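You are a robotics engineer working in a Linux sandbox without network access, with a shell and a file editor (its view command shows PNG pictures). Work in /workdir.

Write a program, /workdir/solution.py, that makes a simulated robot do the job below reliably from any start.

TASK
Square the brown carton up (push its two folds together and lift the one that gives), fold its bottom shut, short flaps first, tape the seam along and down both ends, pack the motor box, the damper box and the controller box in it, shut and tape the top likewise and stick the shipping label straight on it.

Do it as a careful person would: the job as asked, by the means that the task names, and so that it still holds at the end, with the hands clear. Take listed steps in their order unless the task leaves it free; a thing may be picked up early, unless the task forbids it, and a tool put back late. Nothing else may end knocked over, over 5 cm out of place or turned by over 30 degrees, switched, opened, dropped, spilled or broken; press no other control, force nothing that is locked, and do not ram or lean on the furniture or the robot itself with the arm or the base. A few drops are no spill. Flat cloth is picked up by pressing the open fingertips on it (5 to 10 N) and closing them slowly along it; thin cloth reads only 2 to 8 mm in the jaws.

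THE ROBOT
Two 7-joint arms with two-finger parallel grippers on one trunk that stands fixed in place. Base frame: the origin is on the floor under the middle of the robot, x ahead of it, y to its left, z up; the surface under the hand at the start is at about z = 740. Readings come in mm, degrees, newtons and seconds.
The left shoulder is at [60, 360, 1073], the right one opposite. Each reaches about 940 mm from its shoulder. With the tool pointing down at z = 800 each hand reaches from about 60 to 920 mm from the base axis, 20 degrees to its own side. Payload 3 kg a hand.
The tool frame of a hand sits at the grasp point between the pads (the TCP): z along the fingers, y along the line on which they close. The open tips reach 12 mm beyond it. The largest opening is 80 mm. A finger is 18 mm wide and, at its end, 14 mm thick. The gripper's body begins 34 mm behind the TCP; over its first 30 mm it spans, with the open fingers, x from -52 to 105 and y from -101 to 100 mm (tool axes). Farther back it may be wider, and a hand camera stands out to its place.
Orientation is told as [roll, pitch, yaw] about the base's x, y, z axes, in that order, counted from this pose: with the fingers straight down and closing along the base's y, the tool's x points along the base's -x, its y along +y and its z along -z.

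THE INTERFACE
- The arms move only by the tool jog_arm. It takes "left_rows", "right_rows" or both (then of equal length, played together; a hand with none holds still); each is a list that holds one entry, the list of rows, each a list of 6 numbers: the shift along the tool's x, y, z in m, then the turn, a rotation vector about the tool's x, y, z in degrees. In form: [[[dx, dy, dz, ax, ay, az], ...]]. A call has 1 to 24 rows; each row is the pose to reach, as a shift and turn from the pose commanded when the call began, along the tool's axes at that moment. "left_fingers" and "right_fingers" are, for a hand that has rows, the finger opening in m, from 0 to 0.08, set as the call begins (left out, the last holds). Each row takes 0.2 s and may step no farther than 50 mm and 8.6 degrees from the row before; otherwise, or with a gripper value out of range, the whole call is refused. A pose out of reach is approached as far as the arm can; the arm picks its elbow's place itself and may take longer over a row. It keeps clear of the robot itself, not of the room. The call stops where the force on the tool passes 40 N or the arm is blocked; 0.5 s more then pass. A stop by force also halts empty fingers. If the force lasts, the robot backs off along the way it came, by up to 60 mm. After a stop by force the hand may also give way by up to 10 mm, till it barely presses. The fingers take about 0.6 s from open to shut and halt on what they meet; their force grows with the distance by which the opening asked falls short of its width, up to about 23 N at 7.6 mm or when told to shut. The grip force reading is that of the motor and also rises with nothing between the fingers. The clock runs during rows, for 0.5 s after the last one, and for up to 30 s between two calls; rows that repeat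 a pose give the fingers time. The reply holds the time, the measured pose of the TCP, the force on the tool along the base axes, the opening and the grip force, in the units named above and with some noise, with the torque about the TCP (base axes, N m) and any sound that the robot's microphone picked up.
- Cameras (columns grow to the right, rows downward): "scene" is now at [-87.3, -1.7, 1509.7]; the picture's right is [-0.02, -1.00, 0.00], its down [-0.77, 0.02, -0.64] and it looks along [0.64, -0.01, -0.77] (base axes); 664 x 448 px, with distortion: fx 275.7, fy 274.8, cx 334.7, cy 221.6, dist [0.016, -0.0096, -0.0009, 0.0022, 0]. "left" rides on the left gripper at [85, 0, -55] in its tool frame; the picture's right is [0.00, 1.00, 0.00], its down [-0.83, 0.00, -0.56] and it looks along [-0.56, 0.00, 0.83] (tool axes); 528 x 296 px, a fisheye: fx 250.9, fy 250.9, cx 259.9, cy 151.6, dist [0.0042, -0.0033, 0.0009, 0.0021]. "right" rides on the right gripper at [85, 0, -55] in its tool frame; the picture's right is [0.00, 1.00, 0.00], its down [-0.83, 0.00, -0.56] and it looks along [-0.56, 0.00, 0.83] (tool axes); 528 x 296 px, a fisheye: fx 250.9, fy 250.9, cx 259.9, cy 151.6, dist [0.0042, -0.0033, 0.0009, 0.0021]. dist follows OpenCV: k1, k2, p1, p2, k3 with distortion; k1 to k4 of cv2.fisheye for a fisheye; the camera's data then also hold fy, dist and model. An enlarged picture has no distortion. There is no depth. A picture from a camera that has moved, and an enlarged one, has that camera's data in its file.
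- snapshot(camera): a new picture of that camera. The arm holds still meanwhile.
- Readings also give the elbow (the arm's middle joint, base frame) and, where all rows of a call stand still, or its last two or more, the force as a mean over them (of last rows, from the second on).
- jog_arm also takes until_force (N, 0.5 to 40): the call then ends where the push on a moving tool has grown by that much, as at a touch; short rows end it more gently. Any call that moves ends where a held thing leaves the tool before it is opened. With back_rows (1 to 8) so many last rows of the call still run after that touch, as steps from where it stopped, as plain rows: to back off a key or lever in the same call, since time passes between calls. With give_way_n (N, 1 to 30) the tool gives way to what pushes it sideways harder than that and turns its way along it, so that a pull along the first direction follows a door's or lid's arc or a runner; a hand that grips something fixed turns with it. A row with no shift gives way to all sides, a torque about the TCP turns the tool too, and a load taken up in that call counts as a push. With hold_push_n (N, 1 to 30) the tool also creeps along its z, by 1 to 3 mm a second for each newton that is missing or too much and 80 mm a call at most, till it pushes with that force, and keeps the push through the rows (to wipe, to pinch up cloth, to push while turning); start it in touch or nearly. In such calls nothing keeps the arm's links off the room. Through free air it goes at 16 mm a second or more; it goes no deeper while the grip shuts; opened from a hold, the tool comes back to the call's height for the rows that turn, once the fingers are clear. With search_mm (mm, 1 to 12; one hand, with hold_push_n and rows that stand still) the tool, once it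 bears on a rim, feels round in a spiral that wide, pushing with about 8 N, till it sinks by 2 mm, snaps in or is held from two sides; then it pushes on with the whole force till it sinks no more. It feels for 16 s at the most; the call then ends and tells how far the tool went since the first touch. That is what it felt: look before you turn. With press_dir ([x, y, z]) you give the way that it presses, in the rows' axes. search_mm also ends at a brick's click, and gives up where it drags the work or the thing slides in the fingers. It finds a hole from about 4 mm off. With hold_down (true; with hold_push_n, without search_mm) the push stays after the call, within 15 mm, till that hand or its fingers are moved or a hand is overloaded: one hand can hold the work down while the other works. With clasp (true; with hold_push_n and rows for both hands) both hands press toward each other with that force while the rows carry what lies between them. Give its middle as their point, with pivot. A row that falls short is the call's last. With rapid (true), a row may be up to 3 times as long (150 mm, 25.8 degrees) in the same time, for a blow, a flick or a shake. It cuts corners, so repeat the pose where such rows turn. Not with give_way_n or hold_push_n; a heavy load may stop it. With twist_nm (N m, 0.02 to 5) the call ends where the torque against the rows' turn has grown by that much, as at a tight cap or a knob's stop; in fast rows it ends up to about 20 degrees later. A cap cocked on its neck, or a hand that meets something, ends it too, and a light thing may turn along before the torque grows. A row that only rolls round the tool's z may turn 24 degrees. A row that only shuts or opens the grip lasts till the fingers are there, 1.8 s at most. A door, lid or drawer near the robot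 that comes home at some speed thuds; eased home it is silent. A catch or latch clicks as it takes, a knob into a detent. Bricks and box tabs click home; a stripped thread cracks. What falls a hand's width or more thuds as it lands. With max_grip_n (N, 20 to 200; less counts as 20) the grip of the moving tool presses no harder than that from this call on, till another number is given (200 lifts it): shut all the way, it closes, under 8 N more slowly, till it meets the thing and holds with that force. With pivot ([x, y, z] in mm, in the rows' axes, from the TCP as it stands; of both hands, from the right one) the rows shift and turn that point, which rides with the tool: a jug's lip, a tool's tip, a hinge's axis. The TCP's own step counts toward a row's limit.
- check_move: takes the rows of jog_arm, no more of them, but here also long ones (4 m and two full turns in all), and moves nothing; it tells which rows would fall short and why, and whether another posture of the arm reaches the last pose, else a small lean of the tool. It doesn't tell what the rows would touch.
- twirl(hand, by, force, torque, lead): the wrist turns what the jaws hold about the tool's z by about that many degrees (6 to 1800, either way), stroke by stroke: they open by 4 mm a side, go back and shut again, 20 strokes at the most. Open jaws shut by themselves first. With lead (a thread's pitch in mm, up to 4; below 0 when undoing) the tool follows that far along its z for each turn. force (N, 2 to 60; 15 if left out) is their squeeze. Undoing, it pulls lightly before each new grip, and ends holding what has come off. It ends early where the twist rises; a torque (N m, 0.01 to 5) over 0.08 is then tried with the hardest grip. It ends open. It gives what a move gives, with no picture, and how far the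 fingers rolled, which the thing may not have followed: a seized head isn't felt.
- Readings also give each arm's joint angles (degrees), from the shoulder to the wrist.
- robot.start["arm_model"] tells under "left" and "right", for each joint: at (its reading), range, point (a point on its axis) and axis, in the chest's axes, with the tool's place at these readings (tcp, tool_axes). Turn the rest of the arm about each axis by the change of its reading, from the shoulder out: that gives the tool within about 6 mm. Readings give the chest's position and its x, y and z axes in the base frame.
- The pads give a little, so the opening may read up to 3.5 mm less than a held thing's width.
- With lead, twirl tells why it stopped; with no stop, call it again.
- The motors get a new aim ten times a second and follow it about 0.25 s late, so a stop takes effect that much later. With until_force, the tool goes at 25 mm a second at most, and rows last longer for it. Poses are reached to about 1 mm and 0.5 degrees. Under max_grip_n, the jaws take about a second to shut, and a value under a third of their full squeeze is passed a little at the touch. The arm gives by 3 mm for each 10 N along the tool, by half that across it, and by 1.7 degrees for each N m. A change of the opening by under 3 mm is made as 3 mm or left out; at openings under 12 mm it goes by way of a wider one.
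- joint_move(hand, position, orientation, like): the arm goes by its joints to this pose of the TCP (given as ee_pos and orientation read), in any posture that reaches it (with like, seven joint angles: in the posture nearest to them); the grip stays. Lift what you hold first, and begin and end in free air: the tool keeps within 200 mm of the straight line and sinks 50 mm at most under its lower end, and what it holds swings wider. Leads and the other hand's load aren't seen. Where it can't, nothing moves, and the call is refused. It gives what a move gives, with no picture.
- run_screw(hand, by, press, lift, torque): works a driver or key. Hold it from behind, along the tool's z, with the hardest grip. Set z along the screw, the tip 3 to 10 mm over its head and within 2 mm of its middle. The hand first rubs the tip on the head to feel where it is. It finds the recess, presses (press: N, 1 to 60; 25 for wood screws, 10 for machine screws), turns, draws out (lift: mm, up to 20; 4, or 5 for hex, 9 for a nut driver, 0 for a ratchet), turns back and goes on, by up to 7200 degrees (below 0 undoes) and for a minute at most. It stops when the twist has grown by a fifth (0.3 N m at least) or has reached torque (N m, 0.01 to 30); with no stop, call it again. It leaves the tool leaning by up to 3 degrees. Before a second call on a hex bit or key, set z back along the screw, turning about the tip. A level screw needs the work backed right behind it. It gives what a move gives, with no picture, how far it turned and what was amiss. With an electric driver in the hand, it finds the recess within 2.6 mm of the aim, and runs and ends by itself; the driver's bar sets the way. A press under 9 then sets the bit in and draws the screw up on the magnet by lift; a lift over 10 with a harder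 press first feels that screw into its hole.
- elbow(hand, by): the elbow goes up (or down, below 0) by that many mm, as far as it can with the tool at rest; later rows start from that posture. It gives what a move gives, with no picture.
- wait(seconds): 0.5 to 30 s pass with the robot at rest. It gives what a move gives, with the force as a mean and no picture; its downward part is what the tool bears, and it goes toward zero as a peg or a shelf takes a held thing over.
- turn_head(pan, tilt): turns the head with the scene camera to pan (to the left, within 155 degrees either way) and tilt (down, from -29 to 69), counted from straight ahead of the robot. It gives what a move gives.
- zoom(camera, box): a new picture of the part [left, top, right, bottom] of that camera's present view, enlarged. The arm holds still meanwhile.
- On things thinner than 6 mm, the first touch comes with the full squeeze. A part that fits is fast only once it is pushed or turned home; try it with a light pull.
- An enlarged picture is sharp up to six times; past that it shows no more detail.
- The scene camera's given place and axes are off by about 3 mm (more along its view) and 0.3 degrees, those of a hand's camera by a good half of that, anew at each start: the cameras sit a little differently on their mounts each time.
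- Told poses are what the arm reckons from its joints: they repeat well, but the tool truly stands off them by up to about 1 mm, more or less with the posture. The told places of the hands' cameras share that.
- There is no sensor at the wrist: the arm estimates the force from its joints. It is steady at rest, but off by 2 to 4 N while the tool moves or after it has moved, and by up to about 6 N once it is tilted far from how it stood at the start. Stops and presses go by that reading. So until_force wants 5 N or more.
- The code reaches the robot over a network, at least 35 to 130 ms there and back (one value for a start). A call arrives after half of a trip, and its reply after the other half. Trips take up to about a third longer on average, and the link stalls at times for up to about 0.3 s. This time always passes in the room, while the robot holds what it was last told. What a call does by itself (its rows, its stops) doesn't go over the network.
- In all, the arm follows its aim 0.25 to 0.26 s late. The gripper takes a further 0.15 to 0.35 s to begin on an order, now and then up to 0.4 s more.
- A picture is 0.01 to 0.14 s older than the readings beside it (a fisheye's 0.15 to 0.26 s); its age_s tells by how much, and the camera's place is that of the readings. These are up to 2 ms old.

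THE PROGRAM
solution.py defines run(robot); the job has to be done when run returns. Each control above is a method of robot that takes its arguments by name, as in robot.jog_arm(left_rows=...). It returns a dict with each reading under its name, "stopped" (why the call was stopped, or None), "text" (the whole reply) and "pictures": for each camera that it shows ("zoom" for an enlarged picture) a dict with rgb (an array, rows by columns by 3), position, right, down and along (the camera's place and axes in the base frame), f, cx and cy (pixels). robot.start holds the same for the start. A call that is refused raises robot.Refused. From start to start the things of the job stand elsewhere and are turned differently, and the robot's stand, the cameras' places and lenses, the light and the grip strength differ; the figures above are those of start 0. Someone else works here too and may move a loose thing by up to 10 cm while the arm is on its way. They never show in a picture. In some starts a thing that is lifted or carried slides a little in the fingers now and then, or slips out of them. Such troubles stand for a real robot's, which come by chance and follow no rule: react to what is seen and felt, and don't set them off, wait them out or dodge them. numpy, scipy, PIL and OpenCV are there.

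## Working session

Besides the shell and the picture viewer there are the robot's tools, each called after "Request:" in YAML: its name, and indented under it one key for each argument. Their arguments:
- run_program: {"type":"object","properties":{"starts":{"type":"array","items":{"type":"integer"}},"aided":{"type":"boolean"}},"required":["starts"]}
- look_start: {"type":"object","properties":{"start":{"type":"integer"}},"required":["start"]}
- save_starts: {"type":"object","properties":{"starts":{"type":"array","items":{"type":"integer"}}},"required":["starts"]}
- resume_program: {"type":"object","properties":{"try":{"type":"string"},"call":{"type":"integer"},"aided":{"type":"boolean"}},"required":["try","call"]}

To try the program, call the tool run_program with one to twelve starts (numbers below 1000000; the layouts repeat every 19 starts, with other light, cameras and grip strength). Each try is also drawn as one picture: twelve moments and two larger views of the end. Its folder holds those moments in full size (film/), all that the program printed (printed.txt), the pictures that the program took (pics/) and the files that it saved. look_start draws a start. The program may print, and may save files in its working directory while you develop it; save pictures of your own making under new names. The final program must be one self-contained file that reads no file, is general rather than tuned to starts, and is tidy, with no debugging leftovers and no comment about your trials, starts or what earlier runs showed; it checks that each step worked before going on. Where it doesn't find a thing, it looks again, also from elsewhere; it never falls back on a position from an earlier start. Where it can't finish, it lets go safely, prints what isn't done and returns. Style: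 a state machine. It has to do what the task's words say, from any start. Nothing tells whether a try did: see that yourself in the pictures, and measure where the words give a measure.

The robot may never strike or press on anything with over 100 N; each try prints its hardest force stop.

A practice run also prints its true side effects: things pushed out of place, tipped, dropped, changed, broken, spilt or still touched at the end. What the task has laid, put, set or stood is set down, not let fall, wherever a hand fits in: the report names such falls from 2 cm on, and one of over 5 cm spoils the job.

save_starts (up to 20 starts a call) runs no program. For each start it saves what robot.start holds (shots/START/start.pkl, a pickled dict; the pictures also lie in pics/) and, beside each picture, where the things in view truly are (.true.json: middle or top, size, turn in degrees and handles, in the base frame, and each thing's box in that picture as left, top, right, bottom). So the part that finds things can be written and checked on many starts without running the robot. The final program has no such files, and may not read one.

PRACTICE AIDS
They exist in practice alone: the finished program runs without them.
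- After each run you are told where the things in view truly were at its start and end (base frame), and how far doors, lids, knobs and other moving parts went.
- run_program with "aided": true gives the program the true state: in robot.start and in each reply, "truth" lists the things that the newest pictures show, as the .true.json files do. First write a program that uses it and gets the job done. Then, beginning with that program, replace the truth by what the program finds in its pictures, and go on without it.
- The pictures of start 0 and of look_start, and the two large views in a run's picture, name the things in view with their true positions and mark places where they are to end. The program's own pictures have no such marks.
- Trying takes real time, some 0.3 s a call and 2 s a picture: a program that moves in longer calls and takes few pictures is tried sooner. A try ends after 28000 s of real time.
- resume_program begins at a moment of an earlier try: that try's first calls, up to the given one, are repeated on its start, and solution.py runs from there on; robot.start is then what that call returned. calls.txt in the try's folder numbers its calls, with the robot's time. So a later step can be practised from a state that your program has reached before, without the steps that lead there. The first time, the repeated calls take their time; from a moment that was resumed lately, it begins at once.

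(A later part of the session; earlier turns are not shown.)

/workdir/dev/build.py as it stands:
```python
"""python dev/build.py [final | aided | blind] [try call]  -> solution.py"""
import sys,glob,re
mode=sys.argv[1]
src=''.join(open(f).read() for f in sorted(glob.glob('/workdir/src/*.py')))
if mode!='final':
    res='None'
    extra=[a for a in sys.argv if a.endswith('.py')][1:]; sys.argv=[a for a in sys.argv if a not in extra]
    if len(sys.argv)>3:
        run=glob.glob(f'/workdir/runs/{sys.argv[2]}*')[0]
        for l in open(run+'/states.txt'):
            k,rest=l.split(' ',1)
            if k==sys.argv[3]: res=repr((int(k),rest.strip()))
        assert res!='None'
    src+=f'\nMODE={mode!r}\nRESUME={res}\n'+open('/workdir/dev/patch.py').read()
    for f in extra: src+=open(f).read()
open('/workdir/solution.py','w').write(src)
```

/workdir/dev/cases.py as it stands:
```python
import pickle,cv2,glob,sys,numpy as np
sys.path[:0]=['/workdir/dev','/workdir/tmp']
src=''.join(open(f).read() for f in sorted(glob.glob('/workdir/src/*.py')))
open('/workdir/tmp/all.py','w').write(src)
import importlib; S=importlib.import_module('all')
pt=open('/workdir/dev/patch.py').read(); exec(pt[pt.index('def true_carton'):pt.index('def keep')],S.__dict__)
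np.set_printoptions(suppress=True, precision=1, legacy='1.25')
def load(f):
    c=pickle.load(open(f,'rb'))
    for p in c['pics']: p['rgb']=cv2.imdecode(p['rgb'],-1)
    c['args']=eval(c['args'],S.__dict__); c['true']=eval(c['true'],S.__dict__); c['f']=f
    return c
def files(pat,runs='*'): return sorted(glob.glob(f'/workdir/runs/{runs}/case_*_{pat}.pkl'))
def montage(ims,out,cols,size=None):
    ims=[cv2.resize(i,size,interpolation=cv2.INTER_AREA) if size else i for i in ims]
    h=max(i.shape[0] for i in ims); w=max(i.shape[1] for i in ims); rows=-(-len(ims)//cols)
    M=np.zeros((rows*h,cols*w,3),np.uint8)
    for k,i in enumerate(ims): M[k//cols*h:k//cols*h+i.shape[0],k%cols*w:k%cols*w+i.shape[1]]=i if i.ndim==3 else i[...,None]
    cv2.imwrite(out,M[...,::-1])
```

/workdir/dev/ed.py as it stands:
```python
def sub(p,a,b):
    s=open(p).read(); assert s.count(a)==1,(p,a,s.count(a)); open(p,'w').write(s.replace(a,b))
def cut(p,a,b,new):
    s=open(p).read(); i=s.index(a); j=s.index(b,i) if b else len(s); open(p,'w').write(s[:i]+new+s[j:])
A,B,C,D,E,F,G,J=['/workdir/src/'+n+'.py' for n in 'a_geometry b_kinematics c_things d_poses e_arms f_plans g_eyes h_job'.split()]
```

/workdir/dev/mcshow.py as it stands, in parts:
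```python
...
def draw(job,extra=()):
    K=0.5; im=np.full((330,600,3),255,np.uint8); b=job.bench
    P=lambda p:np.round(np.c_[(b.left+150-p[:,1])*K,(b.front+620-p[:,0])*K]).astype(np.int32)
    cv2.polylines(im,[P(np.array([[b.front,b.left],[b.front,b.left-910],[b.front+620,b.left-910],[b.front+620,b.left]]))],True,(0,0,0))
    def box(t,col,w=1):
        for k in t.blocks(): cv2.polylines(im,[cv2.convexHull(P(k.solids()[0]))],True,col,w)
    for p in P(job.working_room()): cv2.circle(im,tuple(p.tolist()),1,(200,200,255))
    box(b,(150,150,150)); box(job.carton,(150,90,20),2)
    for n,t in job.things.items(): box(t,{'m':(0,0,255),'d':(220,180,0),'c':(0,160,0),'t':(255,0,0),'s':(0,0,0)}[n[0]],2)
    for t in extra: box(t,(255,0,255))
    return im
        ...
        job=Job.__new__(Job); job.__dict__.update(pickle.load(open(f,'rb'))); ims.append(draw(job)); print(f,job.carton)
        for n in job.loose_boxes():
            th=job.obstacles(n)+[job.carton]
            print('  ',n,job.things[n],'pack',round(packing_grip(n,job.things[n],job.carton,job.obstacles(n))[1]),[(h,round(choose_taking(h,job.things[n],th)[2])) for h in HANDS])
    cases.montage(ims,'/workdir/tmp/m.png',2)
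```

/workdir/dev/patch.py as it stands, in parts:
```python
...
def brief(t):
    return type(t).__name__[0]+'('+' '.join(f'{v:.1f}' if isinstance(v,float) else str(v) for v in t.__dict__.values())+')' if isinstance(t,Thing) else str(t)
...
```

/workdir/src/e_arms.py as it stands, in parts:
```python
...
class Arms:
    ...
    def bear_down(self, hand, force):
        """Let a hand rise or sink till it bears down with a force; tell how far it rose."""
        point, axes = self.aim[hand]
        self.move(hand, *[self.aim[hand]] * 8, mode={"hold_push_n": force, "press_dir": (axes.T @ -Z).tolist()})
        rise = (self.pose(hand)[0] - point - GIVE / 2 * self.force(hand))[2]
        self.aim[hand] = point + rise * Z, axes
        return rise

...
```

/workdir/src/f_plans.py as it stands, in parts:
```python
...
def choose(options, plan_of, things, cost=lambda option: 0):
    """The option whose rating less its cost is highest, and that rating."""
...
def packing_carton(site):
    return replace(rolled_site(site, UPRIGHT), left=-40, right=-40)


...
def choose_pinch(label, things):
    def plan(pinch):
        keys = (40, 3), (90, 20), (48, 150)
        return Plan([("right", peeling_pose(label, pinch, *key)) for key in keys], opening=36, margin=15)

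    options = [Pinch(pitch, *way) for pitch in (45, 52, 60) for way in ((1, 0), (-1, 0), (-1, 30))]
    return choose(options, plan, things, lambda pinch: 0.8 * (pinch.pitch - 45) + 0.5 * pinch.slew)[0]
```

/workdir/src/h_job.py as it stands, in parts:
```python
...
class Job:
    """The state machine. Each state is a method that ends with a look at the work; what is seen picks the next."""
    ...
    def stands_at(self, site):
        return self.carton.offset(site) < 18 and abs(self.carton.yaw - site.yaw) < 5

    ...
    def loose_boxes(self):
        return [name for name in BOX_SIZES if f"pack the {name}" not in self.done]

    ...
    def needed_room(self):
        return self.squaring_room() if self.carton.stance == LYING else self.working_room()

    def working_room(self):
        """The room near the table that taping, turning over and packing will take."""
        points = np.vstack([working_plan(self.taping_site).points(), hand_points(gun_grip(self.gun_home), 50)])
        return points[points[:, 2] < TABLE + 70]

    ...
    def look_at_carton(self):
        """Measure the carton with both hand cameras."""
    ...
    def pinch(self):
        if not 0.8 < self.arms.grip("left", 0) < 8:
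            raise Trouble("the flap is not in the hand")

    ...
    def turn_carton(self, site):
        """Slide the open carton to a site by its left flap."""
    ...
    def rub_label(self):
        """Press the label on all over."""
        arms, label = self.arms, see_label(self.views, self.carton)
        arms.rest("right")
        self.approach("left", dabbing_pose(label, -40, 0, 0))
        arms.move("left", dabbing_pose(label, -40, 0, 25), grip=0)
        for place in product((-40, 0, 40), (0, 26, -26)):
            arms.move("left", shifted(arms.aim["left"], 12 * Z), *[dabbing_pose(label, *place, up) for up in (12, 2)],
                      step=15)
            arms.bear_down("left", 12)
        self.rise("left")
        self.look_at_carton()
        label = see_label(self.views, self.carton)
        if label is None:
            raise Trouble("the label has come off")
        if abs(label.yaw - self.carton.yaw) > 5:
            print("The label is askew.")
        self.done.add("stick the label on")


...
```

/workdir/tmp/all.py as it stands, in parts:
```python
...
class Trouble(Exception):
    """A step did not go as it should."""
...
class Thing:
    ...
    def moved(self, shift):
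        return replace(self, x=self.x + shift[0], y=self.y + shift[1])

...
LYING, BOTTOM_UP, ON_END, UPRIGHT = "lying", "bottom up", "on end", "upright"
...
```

```bash
cd /workdir && export OMP_NUM_THREADS=1; rm -f tmp/mc_*.pkl; (timeout 2400 python dev/mc.py 0 2 $(seq 100 139) > tmp/mc0.txt 2>&1 & sleep 3; timeout 2400 python dev/mc.py 0 2 $(seq 140 179) > tmp/mc1.txt 2>&1 & ) ; python dev/build.py blind dev/x_hold.py; grep -n "rub_label" runs/095*/states.txt | cut -c1-60; cat dev/x_hold.py; grep -c "" runs/095_start77/states.txt; python - <<'E'
import re,glob
for d in ('095_start77','095_start89'):
    print(d,[(l.split(' ')[0],re.search(r"'state': '(\w+)'",l)[1]) for l in open(f'/workdir/runs/{d}/states.txt')])
E
```

```text
runs/095_start77/states.txt:26:503 {'bench': Bench(front=336
runs/095_start79/states.txt:26:506 {'bench': Bench(front=434
runs/095_start80/states.txt:27:529 {'bench': Bench(front=388
runs/095_start82/states.txt:25:501 {'bench': Bench(front=484
runs/095_start83/states.txt:26:532 {'bench': Bench(front=336
runs/095_start86/states.txt:33:585 {'bench': Bench(front=336
runs/095_start88/states.txt:24:485 {'bench': Bench(front=338
runs/095_start89/states.txt:25:506 {'bench': Bench(front=435
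runs/095_start90/states.txt:24:491 {'bench': Bench(front=484

_glide=Arms.glide; SHUT={}
def glide(s,*a,**k):
    hs=[h for h in HANDS if h in k]
    if k.get('grip') is not None:
        for h in hs: SHUT[h]=k['grip']==0
    _glide(s,*a,**k)
    fr=[f.name for f in traceback.extract_stack()]
    for h in hs:
        if (SHUT.get(h) and not(h=='left' and ('tape' in fr or 'rub_label' in fr or 'lay_label' in fr)) and not {'turn_carton','nudge'}&set(fr)) or 'lay_label' in fr and h=='right' and s.aim[h][0][2]<900:
            s.robot.snapshot(camera=h); p,R=s.pose(h); T=s.robot.truth
            c=[(np.linalg.norm(np.array(t['centre'])-p),n,t) for n,t in T.items() if t['n']==s.robot.n and n in('red tape gun','shipping label',*BOX_SIZES)]
            if c and min(c)[0]<130:
                _,n,t=min(c); s.robot.log.write(f"      held {n[:8]} {(R.T@(np.array(t['centre'])-p)).round().astype(int).tolist()} yaw {t['yaw']} tilt {t['tilt']} c {t['centre']} z {t['foot_top_z']}"+(f" h {(R.T@(np.array(t['handles'][0])-p)).round().astype(int).tolist()}" if 'handles' in t else '')+'\n')
Arms.glide=glide; MAX_TROUBLE=6
26
095_start77 [('0', 'survey'), ('10', 'clear_table'), ('24', 'clear_table'), ('43', 'slide_carton'), ('64', 'square'), ('84', 'stand_carton'), ('102', 'fold_short_flaps'), ('115', 'turn_for_long_flaps'), ('129', 'fold_long_flaps'), ('141', 'tape'), ('209', 'roll_over'), ('222', 'roll_over'), ('235', 'spread_flaps'), ('246', 'pack'), ('271', 'pack'), ('296', 'pack'), ('308', 'survey'), ('313', 'pack'), ('338', 'raise_flaps'), ('350', 'turn_for_short_flaps'), ('363', 'fold_short_flaps'), ('376', 'turn_for_long_flaps'), ('390', 'fold_long_flaps'), ('402', 'tape'), ('469', 'lay_label'), ('503', 'rub_label')]
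095_start89 [('0', 'survey'), ('10', 'clear_table'), ('21', 'clear_table'), ('40', 'slide_carton'), ('62', 'square'), ('82', 'stand_carton'), ('100', 'clear_table'), ('120', 'fold_short_flaps'), ('133', 'turn_for_long_flaps'), ('147', 'fold_long_flaps'), ('159', 'tape'), ('226', 'roll_over'), ('239', 'roll_over'), ('252', 'spread_flaps'), ('263', 'pack'), ('288', 'pack'), ('314', 'pack'), ('340', 'raise_flaps'), ('352', 'turn_for_short_flaps'), ('365', 'fold_short_flaps'), ('378', 'turn_for_long_flaps'), ('391', 'fold_long_flaps'), ('403', 'tape'), ('470', 'lay_label'), ('506', 'rub_label')]
```

```bash
cd /workdir && cat > dev/x_aside.py <<'E'

_pack=Job.pack; ASIDE=[((-50,-30),-25),((-30,30),-60)]
def pack(s):
    if ASIDE and s.stands_at(packing_carton(s.taping_site)) and len(s.loose_boxes())==len(ASIDE):
        d,yaw=ASIDE.pop(0); place=replace(s.carton.moved(d),yaw=yaw); print('aside to',brief(place)); s.turn_carton(place); print('   got',brief(s.carton)); return
    return _pack(s)
Job.pack=pack; MAX_TROUBLE=3
E
python dev/build.py blind 095_start77 271 dev/x_aside.py; ls runs | grep 095_start77
```

```text
095_start77
```

Request:
resume_program:
  try: "095_start77"
  call: 271
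  aided: true

```text
start 77: the program ran to its end; ended at 1052 s after 239 calls; force stops 0; side effects: none; picture: runs/099_start77/film.png
truly, at the start (base frame, mm): brown carton middle [431.0, -106.0, 742.0], turned -86.0 degrees; motor box middle [466.0, 61.0, 765.0], turned -87.0 degrees; brown carton inside top [387.0, -109.0, 818.0], turned -86.0 degrees; damper box middle [433.0, 173.0, 757.0], turned -52.0 degrees; controller box middle [552.0, 187.0, 755.0], turned 121.0 degrees; shipping label middle [674.0, 153.0, 815.0], turned -73.0 degrees; label feeder middle [699.0, 161.0, 777.0], turned -73.0 degrees; brown carton back top flap middle [529.0, -250.0, 751.0], turned to 0.0 degrees (shut 90.0, open 0.0); brown carton front top flap middle [520.0, -101.0, 742.0], turned to 0.0 degrees (shut 90.0, open 0.0); brown carton back wall middle [440.0, -256.0, 751.0], turned to 178.0 degrees (shut 90.0, open 0.0); landing cloth middle [495.0, 389.0, 760.0], its own corners [[521.0, 489.0, 741.0], [556.0, 409.0, 756.0], [526.0, 338.0, 782.0], [378.0, 425.0, 741.0]], 23% lying open; brown carton left top flap middle [514.0, -66.0, 748.0], turned to 0.0 degrees (shut 90.0, open 0.0); brown carton left wall middle [429.0, -71.0, 748.0], turned to 2.0 degrees (shut 90.0, open 0.0); carton leaflet middle [793.0, -153.0, 873.0], turned -96.0 degrees; brown carton back bottom flap middle [352.0, -261.0, 751.0], turned to 0.0 degrees (shut 90.0, open 0.0); brown carton front bottom flap middle [343.0, -112.0, 742.0], turned to 0.0 degrees (shut 90.0, open 0.0)
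truly, at the end (base frame, mm): brown carton middle [548.0, -203.0, 792.0], turned -145.0 degrees; motor box middle [476.0, -107.0, 768.0], turned -145.0 degrees; damper box middle [515.0, -160.0, 761.0], turned -145.0 degrees; controller box middle [486.0, -121.0, 808.0], turned -55.0 degrees; shipping label middle [674.0, 153.0, 815.0], turned -73.0 degrees; red tape gun middle [591.0, -494.0, 769.0], turned 9.0 degrees; spinner cap middle [675.0, -755.0, 751.0], turned -90.0 degrees; spare tape roll middle [845.0, -555.0, 764.0], turned -90.0 degrees; brown carton front top flap middle [530.0, -178.0, 866.0], turned to 53.2 degrees (shut 90.0, open 0.0); brown carton right wall middle [410.0, -206.0, 792.0], turned to 87.5 degrees (shut 90.0, open 0.0); brown carton right top flap middle [440.0, -183.0, 837.0], turned to 93.2 degrees (shut 90.0, open 0.0); brown carton front bottom flap middle [526.0, -172.0, 742.0], turned to 90.0 degrees (shut 90.0, open 0.0); knurled shaft nut middle [675.0, -835.0, 747.0], turned -90.0 degrees; brown carton right bottom flap middle [440.0, -183.0, 747.0], turned to 91.5 degrees (shut 90.0, open 0.0); spare motor middle [445.0, 630.0, 763.0], turned -90.0 degrees; spare tape roll middle [935.0, -455.0, 764.0], turned -90.0 degrees
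truly, parts that move: brown carton back top flap turns from 90 (shut) to 0 (open) degrees: 0 at the start, -80 to 90.4 on the way, 53.3 at the end; brown carton front top flap turns from 90 (shut) to 0 (open) degrees: 0 at the start, -80.3 to 90.4 on the way, 53.2 at the end; brown carton back wall turns from 90 (shut) to 0 (open) degrees: 178 at the start, 45 to 178 on the way, 92.5 at the end; brown carton left top flap turns from 90 (shut) to 0 (open) degrees: 0 at the start, 0 to 158.2 on the way, 92.7 at the end; brown carton left wall turns from 90 (shut) to 0 (open) degrees: 2 at the start, 2 to 135 on the way, 87.5 at the end; brown carton back bottom flap turns from 90 (shut) to 0 (open) degrees: 0 at the start, -2.2 to 90.4 on the way, 90 at the end; brown carton front bottom flap turns from 90 (shut) to 0 (open) degrees: 0 at the start, 0 to 90.4 on the way, 90 at the end; brown carton left bottom flap turns from 90 (shut) to 0 (open) degrees: 0 at the start, 0 to 155.6 on the way, 89.7 at the end
aside to C(449.7 -172.2 -25 upright 92.5 -37.0 -38.5 0 0 False)
   got C(448.2 -173.8 -25.0 upright 93.8 -36.0 -37.5 0 0 False)
aside to C(471.2 -110.8 -60 upright 92.2 -34.0 -37.5 0 0 False)
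   got C(472.0 -112.6 -60.0 upright 93.8 -33.0 -37.5 0 0 False)
pack: stopped in row 7 (right hand): the held thing left the tool; the commanded pose is now the measured one
tape: stopped in row 6 (right hand): the held thing left the tool; the commanded pose is now the measured one
tape: stopped in row 6 (right hand): the held thing left the tool; the commanded pose is now the measured one
return_gun: stopped in row 3 (right hand): the held thing left the tool; the commanded pose is now the measured one
too much trouble 510
calls 510 real 325
```

```bash
cd /workdir && awk '/^== tape/{c++} c>=1' runs/099_start77/moves.txt | grep -v "see_carton\|spot \|true [BCL]\|spot_carton" | sed 's/ q\[[^]]*\]//g; s/the commanded pose is now the measured one//' | cut -c1-230 | head -90
```

```text
== tape 449
450 933.6 joi tape:1802 approach:1380 | r [562,-484,1012] F[-2,0,1] w60
451 934.9 jog tape:1802 look_down_at:1497 | r [563,-483,919] F[0,1,0] w80
    see tape gun G(590.0 -462.9 4.2 0) 0.7s
      true G(592.0 -464.0 4.0 0)
453 939.3 joi tape:1802 approach:1380 | l [446,-181,1018] F[0,-1,0] w60
454 940.5 jog tape:1802 use_gun:1826 | l [446,-180,932] F[0,-2,1] w78
455 943.9 jog tape:1802 use_gun:1827 | l [446,-181,860] F[1,-2,11] w77
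456 945.1 jog tape:1802 take_gun:1865 | r [548,-483,815] F[0,-1,-1] w46
457 947.6 jog tape:1802 take_gun:1866 | r [547,-484,769] F[0,-1,-2] w46
458 949.0 jog tape:1802 take_gun:1867 | r [547,-484,769] F[0,-1,-2] w28
459 951.4 jog tape:1802 take_gun:1868 | r [567,-483,769] F[-2,0,-1] w28
460 953.4 jog tape:1802 take_gun:1869 | r [567,-483,769] F[-4,0,1] w22
461 955.7 jog tape:1802 use_gun:1830 | r [564,-482,907] F[0,-1,-1] w0 !! stopped in row 6 (right hand): the held thing left the tool; 
462 957.3 jog let_go:2162 withdraw:1406 | r [563,-482,908] F[0,-1,-1] w20
463 958.7 jog let_go:2162 rise:1396 | r [563,-482,1015] F[0,0,-2] w20
464 963.4 joi let_go:2162 let_go:1416 | r [430,-500,1120] F[-1,1,-2] w20
465 965.0 jog let_go:2162 withdraw:1406 | l [447,-181,865] F[0,-1,6] w78
466 966.6 jog let_go:2162 rise:1396 | l [446,-181,1024] F[0,-1,-2] w78
467 970.7 joi let_go:2162 let_go:1416 | l [390,600,1120] F[-1,-2,-1] w78
== survey 467
      true G(594.0 -468.0 7.0 0)
469 973.6 joi survey:1627 view:1435 | r [474,-293,1145] F[0,1,-2] w20
470 976.4 joi survey:1627 view:1435 | l [474,-2,1145] F[0,-1,2] w78
== return_gun 472
473 979.8 joi return_gun:1839 | l [389,600,1121] F[2,-2,0] w78
474 983.9 joi return_gun:1840 approach:1380 | r [564,-493,1012] F[0,1,-1] w20
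475 985.6 jog return_gun:1840 look_down_at:1497 | r [564,-493,919] F[-1,0,-1] w80
    see tape gun G(592.8 -467.6 6.2 0) 0.7s
      true G(594.0 -468.0 7.0 0)
477 987.6 jog return_gun:1847 rise:1396 | r [565,-494,1012] F[-1,0,-1] w80
== tape 477
478 988.5 joi tape:1802 approach:1380 | r [565,-488,1012] F[-1,2,-1] w80
479 989.8 jog tape:1802 look_down_at:1497 | r [565,-488,919] F[-1,0,-1] w80
    see tape gun G(592.8 -467.8 6.2 0) 0.6s
      true G(594.0 -468.0 7.0 0)
481 994.6 joi tape:1802 approach:1380 | l [447,-182,1018] F[1,-1,1] w78
482 995.9 jog tape:1802 use_gun:1826 | l [447,-182,932] F[1,-2,-1] w78
483 999.3 jog tape:1802 use_gun:1827 | l [447,-184,859] F[0,-1,14] w78
484 1000.5 jog tape:1802 take_gun:1865 | r [551,-491,815] F[0,-1,0] w46
485 1002.9 jog tape:1802 take_gun:1866 | r [550,-490,769] F[-1,0,-1] w46
486 1004.5 jog tape:1802 take_gun:1867 | r [550,-490,769] F[0,0,-1] w28
487 1006.8 jog tape:1802 take_gun:1868 | r [570,-488,769] F[-3,-2,0] w28
488 1008.4 jog tape:1802 take_gun:1869 | r [570,-488,769] F[-2,-3,2] w22
489 1010.6 jog tape:1802 use_gun:1830 | r [565,-488,897] F[0,-1,-1] w0 !! stopped in row 6 (right hand): the held thing left the tool; 
490 1012.4 jog let_go:2162 withdraw:1406 | r [565,-488,897] F[0,-1,-1] w20
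491 1013.8 jog let_go:2162 rise:1396 | r [565,-488,1014] F[-1,0,-1] w20
492 1017.9 joi let_go:2162 let_go:1416 | r [430,-500,1120] F[0,1,0] w20
493 1019.5 jog let_go:2162 withdraw:1406 | l [447,-184,866] F[-1,-2,8] w78
494 1021.1 jog let_go:2162 rise:1396 | l [446,-182,1024] F[0,-2,2] w78
495 1025.2 joi let_go:2162 let_go:1416 | l [390,600,1120] F[-1,-2,0] w78
== survey 495
      true G(590.0 -487.0 10.0 0)
497 1028.0 joi survey:1627 view:1435 | r [478,-292,1141] F[0,-1,-1] w20
498 1030.9 joi survey:1627 view:1435 | l [478,-2,1141] F[1,-2,2] w78
== return_gun 500
501 1034.5 joi return_gun:1839 | l [390,601,1120] F[-2,0,-2] w78
502 1038.5 joi return_gun:1840 approach:1380 | r [564,-517,1012] F[-1,0,-1] w20
503 1040.2 jog return_gun:1840 look_down_at:1497 | r [563,-516,919] F[0,1,0] w80
    see tape gun G(589.2 -488.0 8.0 0) 0.7s
      true G(590.0 -487.0 10.0 0)
505 1042.2 jog return_gun:1844 take_gun:1865 | r [548,-512,815] F[0,0,0] w46
506 1044.5 jog return_gun:1844 take_gun:1866 | r [548,-512,768] F[0,-1,-1] w46
507 1046.1 jog return_gun:1844 take_gun:1867 | r [548,-512,769] F[0,-1,-1] w28
508 1048.5 jog return_gun:1844 take_gun:1868 | r [567,-509,769] F[-5,-2,4] w28
509 1050.1 jog return_gun:1844 take_gun:1869 | r [568,-509,770] F[-3,1,3] w22
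510 1052.2 jog return_gun:1845 lay_gun:1916 | r [569,-509,829] F[0,-1,0] w0 !! stopped in row 3 (right hand): the held thing left the tool; 
```

```bash
cd /workdir && grep -h "left the tool" runs/099_start77/moves.txt | sed 's/.*!!//' | cut -c1-250; echo; for f in $(grep -l "left the tool" runs/0[6-9]*/moves.txt); do echo "$(basename $(dirname $f)) lifts:$(grep -c 'take_gun.*w2[0-3]\|take_box.*w[456][0-9] q.*' $f) $(grep 'left the tool' $f | sed 's/ q\[[^]]*\]//g; s/stopped in//; s/(right hand).*//; s/:[0-9]*//g; s/F\[[^]]*\]//' | awk '{printf "%s %s %s %s row%s; ",$1,$5,$8,$9,$12}')"; done; cat tmp/mc0.txt tmp/mc1.txt | grep "FAIL\|HIT\|Error"; cat tmp/mc0.txt tmp/mc1.txt | wc -l
```

```text
 stopped in row 7 (right hand): the held thing left the tool; the commanded pose is now the measured one
 stopped in row 6 (right hand): the held thing left the tool; the commanded pose is now the measured one
 stopped in row 6 (right hand): the held thing left the tool; the commanded pose is now the measured one
 stopped in row 3 (right hand): the held thing left the tool; the commanded pose is now the measured one

074_start5 lifts:5 160 | w0 !! row/; 
081_start39 lifts:12 270 | w0 !! row/; 
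081_start41 lifts:1 158 lay_gun [667,-645,905] w0 rowthud; 
082_start40 lifts:7 18 carry [404,-17,851] w2 row5; 35 carry [392,-16,850] w2 row5; 
083_start57 lifts:12 18 carry [435,51,850] w29 row4; 
083_start67 lifts:9 78 carry [470,-3,850] w32 row4; 
083_start70 lifts:11 315 put_in [612,49,881] w0 row5; 
083_start74 lifts:9 229 lay_gun [471,-655,865] w0 row4; 
086_start65 lifts:6 247 put_in [618,-127,970] w17 row19; 
086_start70 lifts:9 409 use_gun [596,-650,867] w0 row5; 
095_start77 lifts:10 305 put_in [548,193,960] w5 row7; 
095_start84 lifts:2 139 use_gun [632,-632,906] w0 rowthud; 
095_start86 lifts:11 196 use_gun [535,-645,878] w0 row5; 375 put_in [482,113,965] w18 rowthud; 
099_start77 lifts:7 356 put_in [547,191,961] w22 row7; 461 use_gun [564,-482,907] w0 row6; 489 use_gun [565,-488,897] w0 row6; 510 lay_gun [569,-509,829] w0 row3; 
134 0 SL SQ ST RO Pm Pd HEM HEM HEM HEM HEM FAIL pack 81s
152 0 cdr SL SQ ST RO cmr Pm Pd HEM HEM HEM HEM HEM FAIL pack 123s
65
```

```bash
cd /workdir && echo "MAX_TROUBLE=None" > dev/x_free.py && python dev/build.py blind 099_start77 500 dev/x_free.py
```

```text
(no output)
```

Request:
resume_program:
  try: "099_start77"
  call: 500
  aided: true

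```text
start 77: the program ran to its end; ended at 1382 s after 202 calls; force stops 3, the hardest at 53 N; side effects: ship gun on the floor; damper box was let fall 2 cm into its place; picture: runs/100_start77/film.png
truly, at the start (base frame, mm): brown carton middle [431.0, -106.0, 742.0], turned -86.0 degrees; motor box middle [466.0, 61.0, 765.0], turned -87.0 degrees; brown carton inside top [387.0, -109.0, 818.0], turned -86.0 degrees; damper box middle [433.0, 173.0, 757.0], turned -52.0 degrees; controller box middle [552.0, 187.0, 755.0], turned 121.0 degrees; shipping label middle [674.0, 153.0, 815.0], turned -73.0 degrees; label feeder middle [699.0, 161.0, 777.0], turned -73.0 degrees; brown carton back top flap middle [529.0, -250.0, 751.0], turned to 0.0 degrees (shut 90.0, open 0.0); brown carton front top flap middle [520.0, -101.0, 742.0], turned to 0.0 degrees (shut 90.0, open 0.0); brown carton back wall middle [440.0, -256.0, 751.0], turned to 178.0 degrees (shut 90.0, open 0.0); landing cloth middle [495.0, 389.0, 760.0], its own corners [[521.0, 489.0, 741.0], [556.0, 409.0, 756.0], [526.0, 338.0, 782.0], [378.0, 425.0, 741.0]], 23% lying open; brown carton left top flap middle [514.0, -66.0, 748.0], turned to 0.0 degrees (shut 90.0, open 0.0); brown carton left wall middle [429.0, -71.0, 748.0], turned to 2.0 degrees (shut 90.0, open 0.0); carton leaflet middle [793.0, -153.0, 873.0], turned -96.0 degrees; brown carton back bottom flap middle [352.0, -261.0, 751.0], turned to 0.0 degrees (shut 90.0, open 0.0); brown carton front bottom flap middle [343.0, -112.0, 742.0], turned to 0.0 degrees (shut 90.0, open 0.0)
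truly, at the end (base frame, mm): brown carton middle [548.0, -198.0, 792.0], turned -144.0 degrees; motor box middle [475.0, -105.0, 768.0], turned -144.0 degrees; damper box middle [410.0, -556.0, 775.0], turned -86.0 degrees; controller box middle [520.0, 74.0, 755.0], turned 38.0 degrees; shipping label middle [674.0, 153.0, 815.0], turned -73.0 degrees; spare motor middle [445.0, 630.0, 763.0], turned -90.0 degrees; lens filter tin middle [445.0, 725.0, 761.0], turned -90.0 degrees; wind meter middle [550.0, 678.0, 760.0], turned -90.0 degrees; spare battery middle [445.0, 820.0, 762.0], turned -90.0 degrees; brown carton front top flap middle [530.0, -173.0, 866.0], turned to 53.3 degrees (shut 90.0, open 0.0); brown carton right top flap middle [440.0, -180.0, 837.0], turned to 92.5 degrees (shut 90.0, open 0.0); spare battery middle [550.0, 773.0, 762.0], turned -90.0 degrees; landing cloth middle [495.0, 389.0, 760.0], its own corners [[521.0, 489.0, 741.0], [556.0, 409.0, 756.0], [526.0, 338.0, 782.0], [378.0, 425.0, 741.0]], 23% lying open; brown carton right wall middle [410.0, -203.0, 792.0], turned to 87.5 degrees (shut 90.0, open 0.0)
truly, parts that move: brown carton back top flap turns from 90 (shut) to 0 (open) degrees: 0 at the start, -39 to 90.4 on the way, 53.3 at the end; brown carton front top flap turns from 90 (shut) to 0 (open) degrees: 0 at the start, -39.1 to 90.4 on the way, 53.3 at the end; brown carton back wall turns from 90 (shut) to 0 (open) degrees: 178 at the start, 92.5 to 178 on the way, 92.5 at the end; brown carton left top flap turns from 90 (shut) to 0 (open) degrees: 0 at the start, -1.9 to 158.3 on the way, 92.4 at the end; brown carton left wall turns from 90 (shut) to 0 (open) degrees: 2 at the start, 2 to 87.5 on the way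, 87.5 at the end; brown carton back bottom flap turns from 90 (shut) to 0 (open) degrees: 0 at the start, 0 to 90.2 on the way, 90 at the end; brown carton front bottom flap turns from 90 (shut) to 0 (open) degrees: 0 at the start, 0 to 90.2 on the way, 90 at the end; brown carton right top flap turns from 90 (shut) to 0 (open) degrees: 0 at the start, 0 to 158 on the way, 92.5 at the end
return_gun: the tape gun is not to be seen
return_gun: the tape gun is not to be found
return_gun: the tape gun is not to be found
return_gun: the tape gun is not to be found
return_gun: the tape gun is not to be found
return_gun: the tape gun is not to be found
return_gun: the tape gun is not to be found
return_gun: the tape gun is not to be found
return_gun: the tape gun is not to be found
return_gun: the tape gun is not to be found
return_gun: the tape gun is not to be found
return_gun: the tape gun is not to be found
Not done: tape the top, stick the label on
calls 702 real 273
```

```bash
cd /workdir && awk '/^== rub_label/{c++} c>=1' runs/100_start77/moves.txt | sed 's/ q\[[^]]*\]//g' | cut -c1-150 | head -40; grep "^==\|left the tool" runs/100_start77/moves.txt | sed 's/ q\[[^]]*\]//g' | cut -c1-150
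```

```text
== return_gun 503
== survey 510
== return_gun 524
== survey 526
== return_gun 540
== survey 542
== return_gun 556
== survey 558
== return_gun 572
== survey 574
== return_gun 588
== survey 590
== return_gun 604
== survey 606
== return_gun 620
== survey 622
== return_gun 636
== survey 638
== return_gun 652
== survey 654
== return_gun 668
== survey 670
== return_gun 684
== survey 686
```

```bash
cd /workdir && head -12 runs/100_start77/moves.txt | sed 's/ q\[[^]]*\]//g' | cut -c1-170; grep -c "stopped" runs/100_start77/moves.txt; head -2 runs/100_start77/calls.txt; sed -n 268,278p runs/099_start77/calls.txt | tr '\n' ';'; wc -l runs/099_start77/calls.txt runs/100_start77/calls.txt; sed -n 498,503p runs/100_start77/calls.txt | tr '\n' ';'; sed -n 498,503p runs/099_start77/calls.txt | tr '\n' ';'
```

```text
== return_gun 503
504 1039.2 joi return_gun:1839 | l [390,600,1120] F[-2,-4,0] w78
505 1044.0 joi return_gun:1840 approach:1380 | r [564,-517,1012] F[0,0,0] w20
506 1045.3 jog return_gun:1840 look_down_at:1497 | r [564,-517,919] F[0,0,1] w80
    see tape gun FAILED the tape gun is not to be seen 1.9s
508 1048.5 jog let_go:1416 withdraw:1406 | r [564,-517,919] F[0,1,1] w80
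509 1049.7 jog let_go:1416 rise:1396 | r [564,-518,1012] F[-1,0,0] w80
510 1053.3 joi let_go:1416 | r [430,-500,1120] F[-1,0,-2] w80
== survey 510
    spot_carton  C(501.3 -141.5 35.1 upright 91.2 54.5 53.0 86 86 False) 0.2s
      true C(500.0 -137.5 36.0 upright 92.5 54.5 53.3 92.5 86 False)
    spot tape gun FAILED the tape gun is not to be seen 0.6s
0
1 2.5 s joint_move
2 5.2 s joint_move
268 566.7 s joint_move;269 569.6 s joint_move;270 569.7 s zoom;271 569.8 s zoom;272 570.0 s snapshot;273 570.0 s snapshot;274 570.1 s snapshot;275 571.6 s joint_move;276 575.0 s joint_move;277 576.4 s jog_arm;278 579.0 s jog_arm;  510 runs/099_start77/calls.txt
  702 runs/100_start77/calls.txt
 1212 total
498 1035.9 s joint_move;499 1035.9 s zoom;500 1036.0 s zoom;501 1036.1 s snapshot;502 1036.2 s snapshot;503 1036.3 s snapshot;498 1030.9 s joint_move;499 1031.0 s zoom;500 1031.1 s zoom;501 1034.5 s joint_move;502 1038.5 s joint_move;503 1040.2 s jog_arm;
```

```bash
cd /workdir && python dev/build.py blind 095_start89 506 dev/x_free.py; cat tmp/mc0.txt tmp/mc1.txt | grep "FAIL\|HIT\|Error"; cat tmp/mc0.txt tmp/mc1.txt | wc -l
```

```text
134 0 SL SQ ST RO Pm Pd HEM HEM HEM HEM HEM FAIL pack 81s
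114 1 cmr SL SQ ST RO Pm cdr Pd nc !c HEM HEM HEM FAIL pack 36s
131 1 cmr !c SL SQ ST RO Pm cdr Pd HEM HEM HEM HEM HEM FAIL pack 100s
152 0 cdr SL SQ ST RO cmr Pm Pd HEM HEM HEM HEM HEM FAIL pack 123s
166 0 cmr cdr nc nc nc nc nc nc nc nc nc nc FAIL clear_table 296s
120
```

Request:
resume_program:
  try: "095_start89"
  call: 506
  aided: true

```text
start 89: the program ran to its end; ended at 1099 s after 66 calls; force stops 2, the hardest at 40 N; side effects: none; picture: runs/101_start89/film.png
truly, at the start (base frame, mm): motor box middle [486.0, -31.0, 765.0], turned 13.0 degrees; brown carton inside top [682.0, -204.0, 818.0], turned -137.0 degrees; damper box middle [485.0, 60.0, 757.0], turned -35.0 degrees; controller box middle [604.0, 16.0, 755.0], turned -109.0 degrees; shipping label middle [740.0, 5.0, 815.0], turned -90.0 degrees; brown carton back wall middle [602.0, -339.0, 751.0], turned to 178.0 degrees (shut 90.0, open 0.0); brown carton back top flap middle [662.0, -404.0, 751.0], turned to 0.0 degrees (shut 90.0, open 0.0); brown carton right bottom flap middle [519.0, -300.0, 744.0], turned to -0.0 degrees (shut 90.0, open 0.0); brown carton back bottom flap middle [542.0, -273.0, 751.0], turned to 0.0 degrees (shut 90.0, open 0.0); landing cloth middle [595.0, 239.0, 760.0], its own corners [[621.0, 339.0, 741.0], [656.0, 260.0, 756.0], [626.0, 188.0, 782.0], [478.0, 276.0, 741.0]], 23% lying open; red tape gun middle [649.0, -628.0, 769.0], turned 5.0 degrees; brown carton front top flap middle [773.0, -303.0, 742.0], turned to 0.0 degrees (shut 90.0, open 0.0); label feeder middle [766.0, 5.0, 777.0], turned -90.0 degrees; brown carton front bottom flap middle [652.0, -172.0, 742.0], turned to 0.0 degrees (shut 90.0, open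 0.0); brown carton left wall middle [738.0, -214.0, 748.0], turned to 2.0 degrees (shut 90.0, open 0.0); brown carton left top flap middle [796.0, -276.0, 748.0], turned to 0.0 degrees (shut 90.0, open 0.0)
truly, at the end (base frame, mm): brown carton middle [616.0, -330.0, 792.0], turned -155.0 degrees; shipping label middle [564.0, -231.0, 845.0], turned 116.0 degrees; brown carton right top flap middle [513.0, -291.0, 838.0], turned to 92.1 degrees (shut 90.0, open 0.0); brown carton right wall middle [479.0, -309.0, 792.0], turned to 87.5 degrees (shut 90.0, open 0.0); brown carton front top flap middle [599.0, -295.0, 843.0], turned to 90.2 degrees (shut 90.0, open 0.0); lens filter tin middle [545.0, 575.0, 761.0], turned -90.0 degrees; spare battery middle [545.0, 670.0, 762.0], turned -90.0 degrees; brown carton back top flap middle [561.0, -228.0, 843.0], turned to 90.3 degrees (shut 90.0, open 0.0); spare motor middle [545.0, 480.0, 763.0], turned -90.0 degrees; brown carton right bottom flap middle [513.0, -291.0, 745.0], turned to 89.7 degrees (shut 90.0, open 0.0); spare battery middle [650.0, 623.0, 762.0], turned -90.0 degrees; brown carton left top flap middle [648.0, -232.0, 837.0], turned to 93.2 degrees (shut 90.0, open 0.0)
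truly, parts that move: brown carton back wall turns from 90 (shut) to 0 (open) degrees: 178 at the start, 45 to 178 on the way, 92.5 at the end; brown carton back top flap turns from 90 (shut) to 0 (open) degrees: 0 at the start, -79.5 to 90.4 on the way, 90.3 at the end; brown carton right bottom flap turns from 90 (shut) to 0 (open) degrees: -0 at the start, -0 to 157.4 on the way, 89.7 at the end; brown carton back bottom flap turns from 90 (shut) to 0 (open) degrees: 0 at the start, -2.1 to 90.4 on the way, 90 at the end; brown carton front top flap turns from 90 (shut) to 0 (open) degrees: 0 at the start, -80.4 to 90.4 on the way, 90.2 at the end; brown carton front bottom flap turns from 90 (shut) to 0 (open) degrees: 0 at the start, 0 to 90.4 on the way, 90 at the end; brown carton left wall turns from 90 (shut) to 0 (open) degrees: 2 at the start, 2 to 135 on the way, 87.5 at the end; brown carton left top flap turns from 90 (shut) to 0 (open) degrees: 0 at the start, 0 to 159.2 on the way, 93.2 at the end
Traceback (most recent call last):
  File "solution.py", line 2150, in w
    try: return f()
                ~^^
  File "solution.py", line 2031, in rub_label
    arms, label = self.arms, see_label(self.views, self.carton)
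                             ~~~~~~~~~^^^^^^^^^^^^^^^^^^^^^^^^^
  File "solution.py", line 2124, in f
    keep(fn+('_'+a[0][:3] if isinstance(a[0],str) else ''),pics,rest,true)
    ~~~~^^^^^^^^^^^^^^^^^^^^^^^^^^^^^^^^^^^^^^^^^^^^^^^^^^^^^^^^^^^^^^^^^^
  File "solution.py", line 2110, in keep
    name=f"case_{pics[-1]['n']:03d}_{kind}.pkl"
                 ~~~~^^^^
IndexError: list index out of range
rub_label: list index out of range
rub_label: stopped in row 4 (left hand): the force on the tool passed its limit at 40 N (the readings are from after the stop); the commanded pose is now the measured one
rub_label: stopped in row 4 (left hand): the force on the tool passed its limit at 40 N (the readings are from after the stop); the commanded pose is now the measured one
All done.
calls 572 real 134
```

```bash
cd /workdir && cat runs/101_start89/moves.txt | sed 's/ q\[[^]]*\]//g; s/rub_label:[0-9]* //' | cut -c1-150 | head -40; cat tmp/mc0.txt tmp/mc1.txt | grep "FAIL\|HIT\|Error"; cat tmp/mc0.txt tmp/mc1.txt | wc -l
```

```text
== rub_label 509
510 983.3 joi let_go:1416 | r [431,-499,1120] F[1,0,0] w30
511 987.8 joi let_go:1416 | l [390,600,1120] F[2,-2,0] w16
== survey 511
    spot_carton  C(581.0 -261.6 24.6 upright 92.2 90 90 90 90 True) 0.3s
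      true C(580.0 -261.5 25.0 upright 92.5 90.3 90.3 92.1 93.3 False)
    spot tape gun G(663.9 -628.0 2.5 0) 1.1s
    spot shipping label L(860.8 -135.1 181.2 75) 0.3s
      true L(563.0 -231.0 386.0 105.0)
513 992.0 joi survey:1627 view:1435 | r [554,-408,1119] F[0,-2,0] w30
514 994.5 joi survey:1627 view:1435 | l [555,-116,1119] F[1,-2,1] w16
    see_carton  C(581.7 -261.6 25.4 upright 92.2 90 90 90 90 True) 0.3s
      true C(580.0 -261.5 25.0 upright 92.5 90.3 90.3 92.1 93.3 False)
    see_label  L(562.2 -230.0 24.4 105.3) 0.2s
== rub_label 516
    see_label  L(562.2 -230.0 24.4 105.3) 0.2s
517 997.2 joi | r [430,-501,1121] F[1,0,1] w30
518 1000.5 joi approach:1380 | l [522,-246,1014] F[3,-1,0] w16
519 1001.9 jog | l [522,-246,885] F[1,0,1] w0
520 1003.2 jog | l [522,-246,861] F[2,-2,2] w0
521 1005.4 jog | l [522,-246,860] F[0,2,12] w0
522 1007.0 jog | l [510,-222,860] F[1,1,4] w0 !! stopped in row 4 (left hand): the force on the tool passed its limit at 40 N (the readings are from a
523 1008.6 jog let_go:1416 withdraw:1406 | l [510,-222,860] F[2,-1,2] w20
524 1010.2 jog let_go:1416 rise:1396 | l [510,-222,1014] F[3,-2,0] w20
525 1014.0 joi let_go:1416 | l [390,600,1120] F[2,-2,0] w20
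== survey 525
    spot_carton  C(581.0 -263.6 25.4 upright 92.2 90 90 90 90 True) 0.3s
      true C(580.0 -261.5 25.0 upright 92.5 90.3 90.2 92.1 93.3 False)
    spot tape gun G(663.9 -628.0 2.5 0) 0.9s
      true G(662.0 -628.0 4.0 0)
    spot shipping label L(860.6 -134.1 185.0 75) 0.2s
      true L(563.0 -231.0 386.0 105.0)
527 1017.2 joi survey:1627 view:1435 | r [556,-410,1119] F[-1,-1,1] w30
528 1019.6 joi survey:1627 view:1435 | l [556,-118,1119] F[2,-1,1] w20
    see_carton  C(581.4 -261.0 25.4 upright 92.2 90 90 90 90 True) 0.3s
      true C(580.0 -261.5 25.0 upright 92.5 90.3 90.2 92.1 93.3 False)
    see_label  L(561.4 -229.4 24.9 105.3) 0.2s
== rub_label 530
    see_label  L(561.4 -229.4 24.9 105.3) 0.2s
531 1022.2 joi | r [430,-501,1120] F[1,0,0] w30
134 0 SL SQ ST RO Pm Pd HEM HEM HEM HEM HEM FAIL pack 81s
114 1 cmr SL SQ ST RO Pm cdr Pd nc !c HEM HEM HEM FAIL pack 36s
131 1 cmr !c SL SQ ST RO Pm cdr Pd HEM HEM HEM HEM HEM FAIL pack 100s
134 1 cmr SL SQ ST RO Pm !d Pd HEM HEM HEM HEM HEM FAIL pack 86s
152 0 cdr SL SQ ST RO cmr Pm Pd HEM HEM HEM HEM HEM FAIL pack 123s
166 0 cmr cdr nc nc nc nc nc nc nc nc nc nc FAIL clear_table 296s
156 1 FAIL sites 18s
160
```

```bash
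cd /workdir && python - <<'E'
import sys; sys.path.insert(0,'dev')
from ed import *
sub(J,'''for up in (12, 2)],
                      step=15)
            arms.bear_down("left", 12)''','''for up in (12, 5)],
                      step=15)
            arms.bear_down("left", 10)''')
sub(F,'''    return choose(options, plan, things, lambda pinch: 0.8 * (pinch.pitch - 45) + 0.5 * pinch.slew)[0]''','''    pinch, rating = choose(options, plan, things, lambda pinch: 0.8 * (pinch.pitch - 45) + 0.5 * pinch.slew)
    if rating < -10:
        raise Trouble("the hand cannot get at the label")
    return pinch''')
sub('/workdir/dev/mcshow.py',"    for p in P(job.working_room())","    for p in P(job.needed_room() if hasattr(job,'taping_site') else np.zeros((1,3)))")
sub('/workdir/dev/mcshow.py',"cases.montage(ims,'/workdir/tmp/m.png',2)","cases.montage([i[20:,50:] for i in ims],'/workdir/tmp/m.png',3)")
sub('/workdir/dev/mcshow.py',"        for n in job.loose_boxes():","        print('   bench',job.bench.front,job.bench.left)\n        for n in job.loose_boxes() if job.carton.stance==UPRIGHT else ():")
E
cat >> dev/x_free.py <<'E'

_rl=Job.rub_label
def rub_label(s):
    if not s.views: s.look_at_carton()
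    _rl(s)
Job.rub_label=rub_label
E
python dev/build.py blind 095_start89 506 dev/x_free.py; python dev/mcshow.py tmp/mc_1{34_0,52_0,66_0,14_1,31_1,56_1}.pkl | sed 's/np.float64//g; s/\(\.[0-9]\)[0-9]*/\1/g' | cut -c1-170
```

```text
tmp/mc_134_0.pkl Carton(x=631.8, y=-240, yaw=8, stance='upright', shear=90, left=-40, right=-40, near=0, far=0, sealed=False)
   bench 486.8 305.8
   controller box Block(x=687.9, y=245.0, yaw=68.8, length=90, width=52, height=30, base=0) pack -100 [('left', -36), ('right', -100)]
tmp/mc_152_0.pkl Carton(x=584.2, y=-80, yaw=8, stance='upright', shear=90, left=-40, right=-40, near=0, far=0, sealed=False)
   bench 439.2 315.4
   controller box Block(x=658.3, y=139.9, yaw=87.2, length=90, width=52, height=30, base=0) pack -92 [('left', -62), ('right', -62)]
tmp/mc_166_0.pkl Carton(x=386.6, y=-254.6, yaw=-87.5, stance='lying', shear=2, left=0, right=0, near=0, far=0, sealed=False)
   bench 289.2 157.0
tmp/mc_114_1.pkl Carton(x=586.8, y=-240, yaw=8, stance='upright', shear=90, left=-40, right=-40, near=0, far=0, sealed=False)
   bench 441.8 153.6
   controller box Block(x=857.2, y=77.1, yaw=52.2, length=90, width=52, height=30, base=0) pack -100 [('left', -100), ('right', -100)]
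tmp/mc_131_1.pkl Carton(x=627.8, y=-280, yaw=8, stance='upright', shear=90, left=-40, right=-40, near=0, far=0, sealed=False)
   bench 482.8 203.3
   controller box Block(x=759.7, y=9.9, yaw=130.4, length=90, width=52, height=30, base=0) pack -100 [('left', -92), ('right', -92)]
tmp/mc_156_1.pkl Carton(x=427.7, y=-191.1, yaw=-89.0, stance='lying', shear=2, left=0, right=0, near=0, far=0, sealed=False)
   bench 279.8 202.9
```

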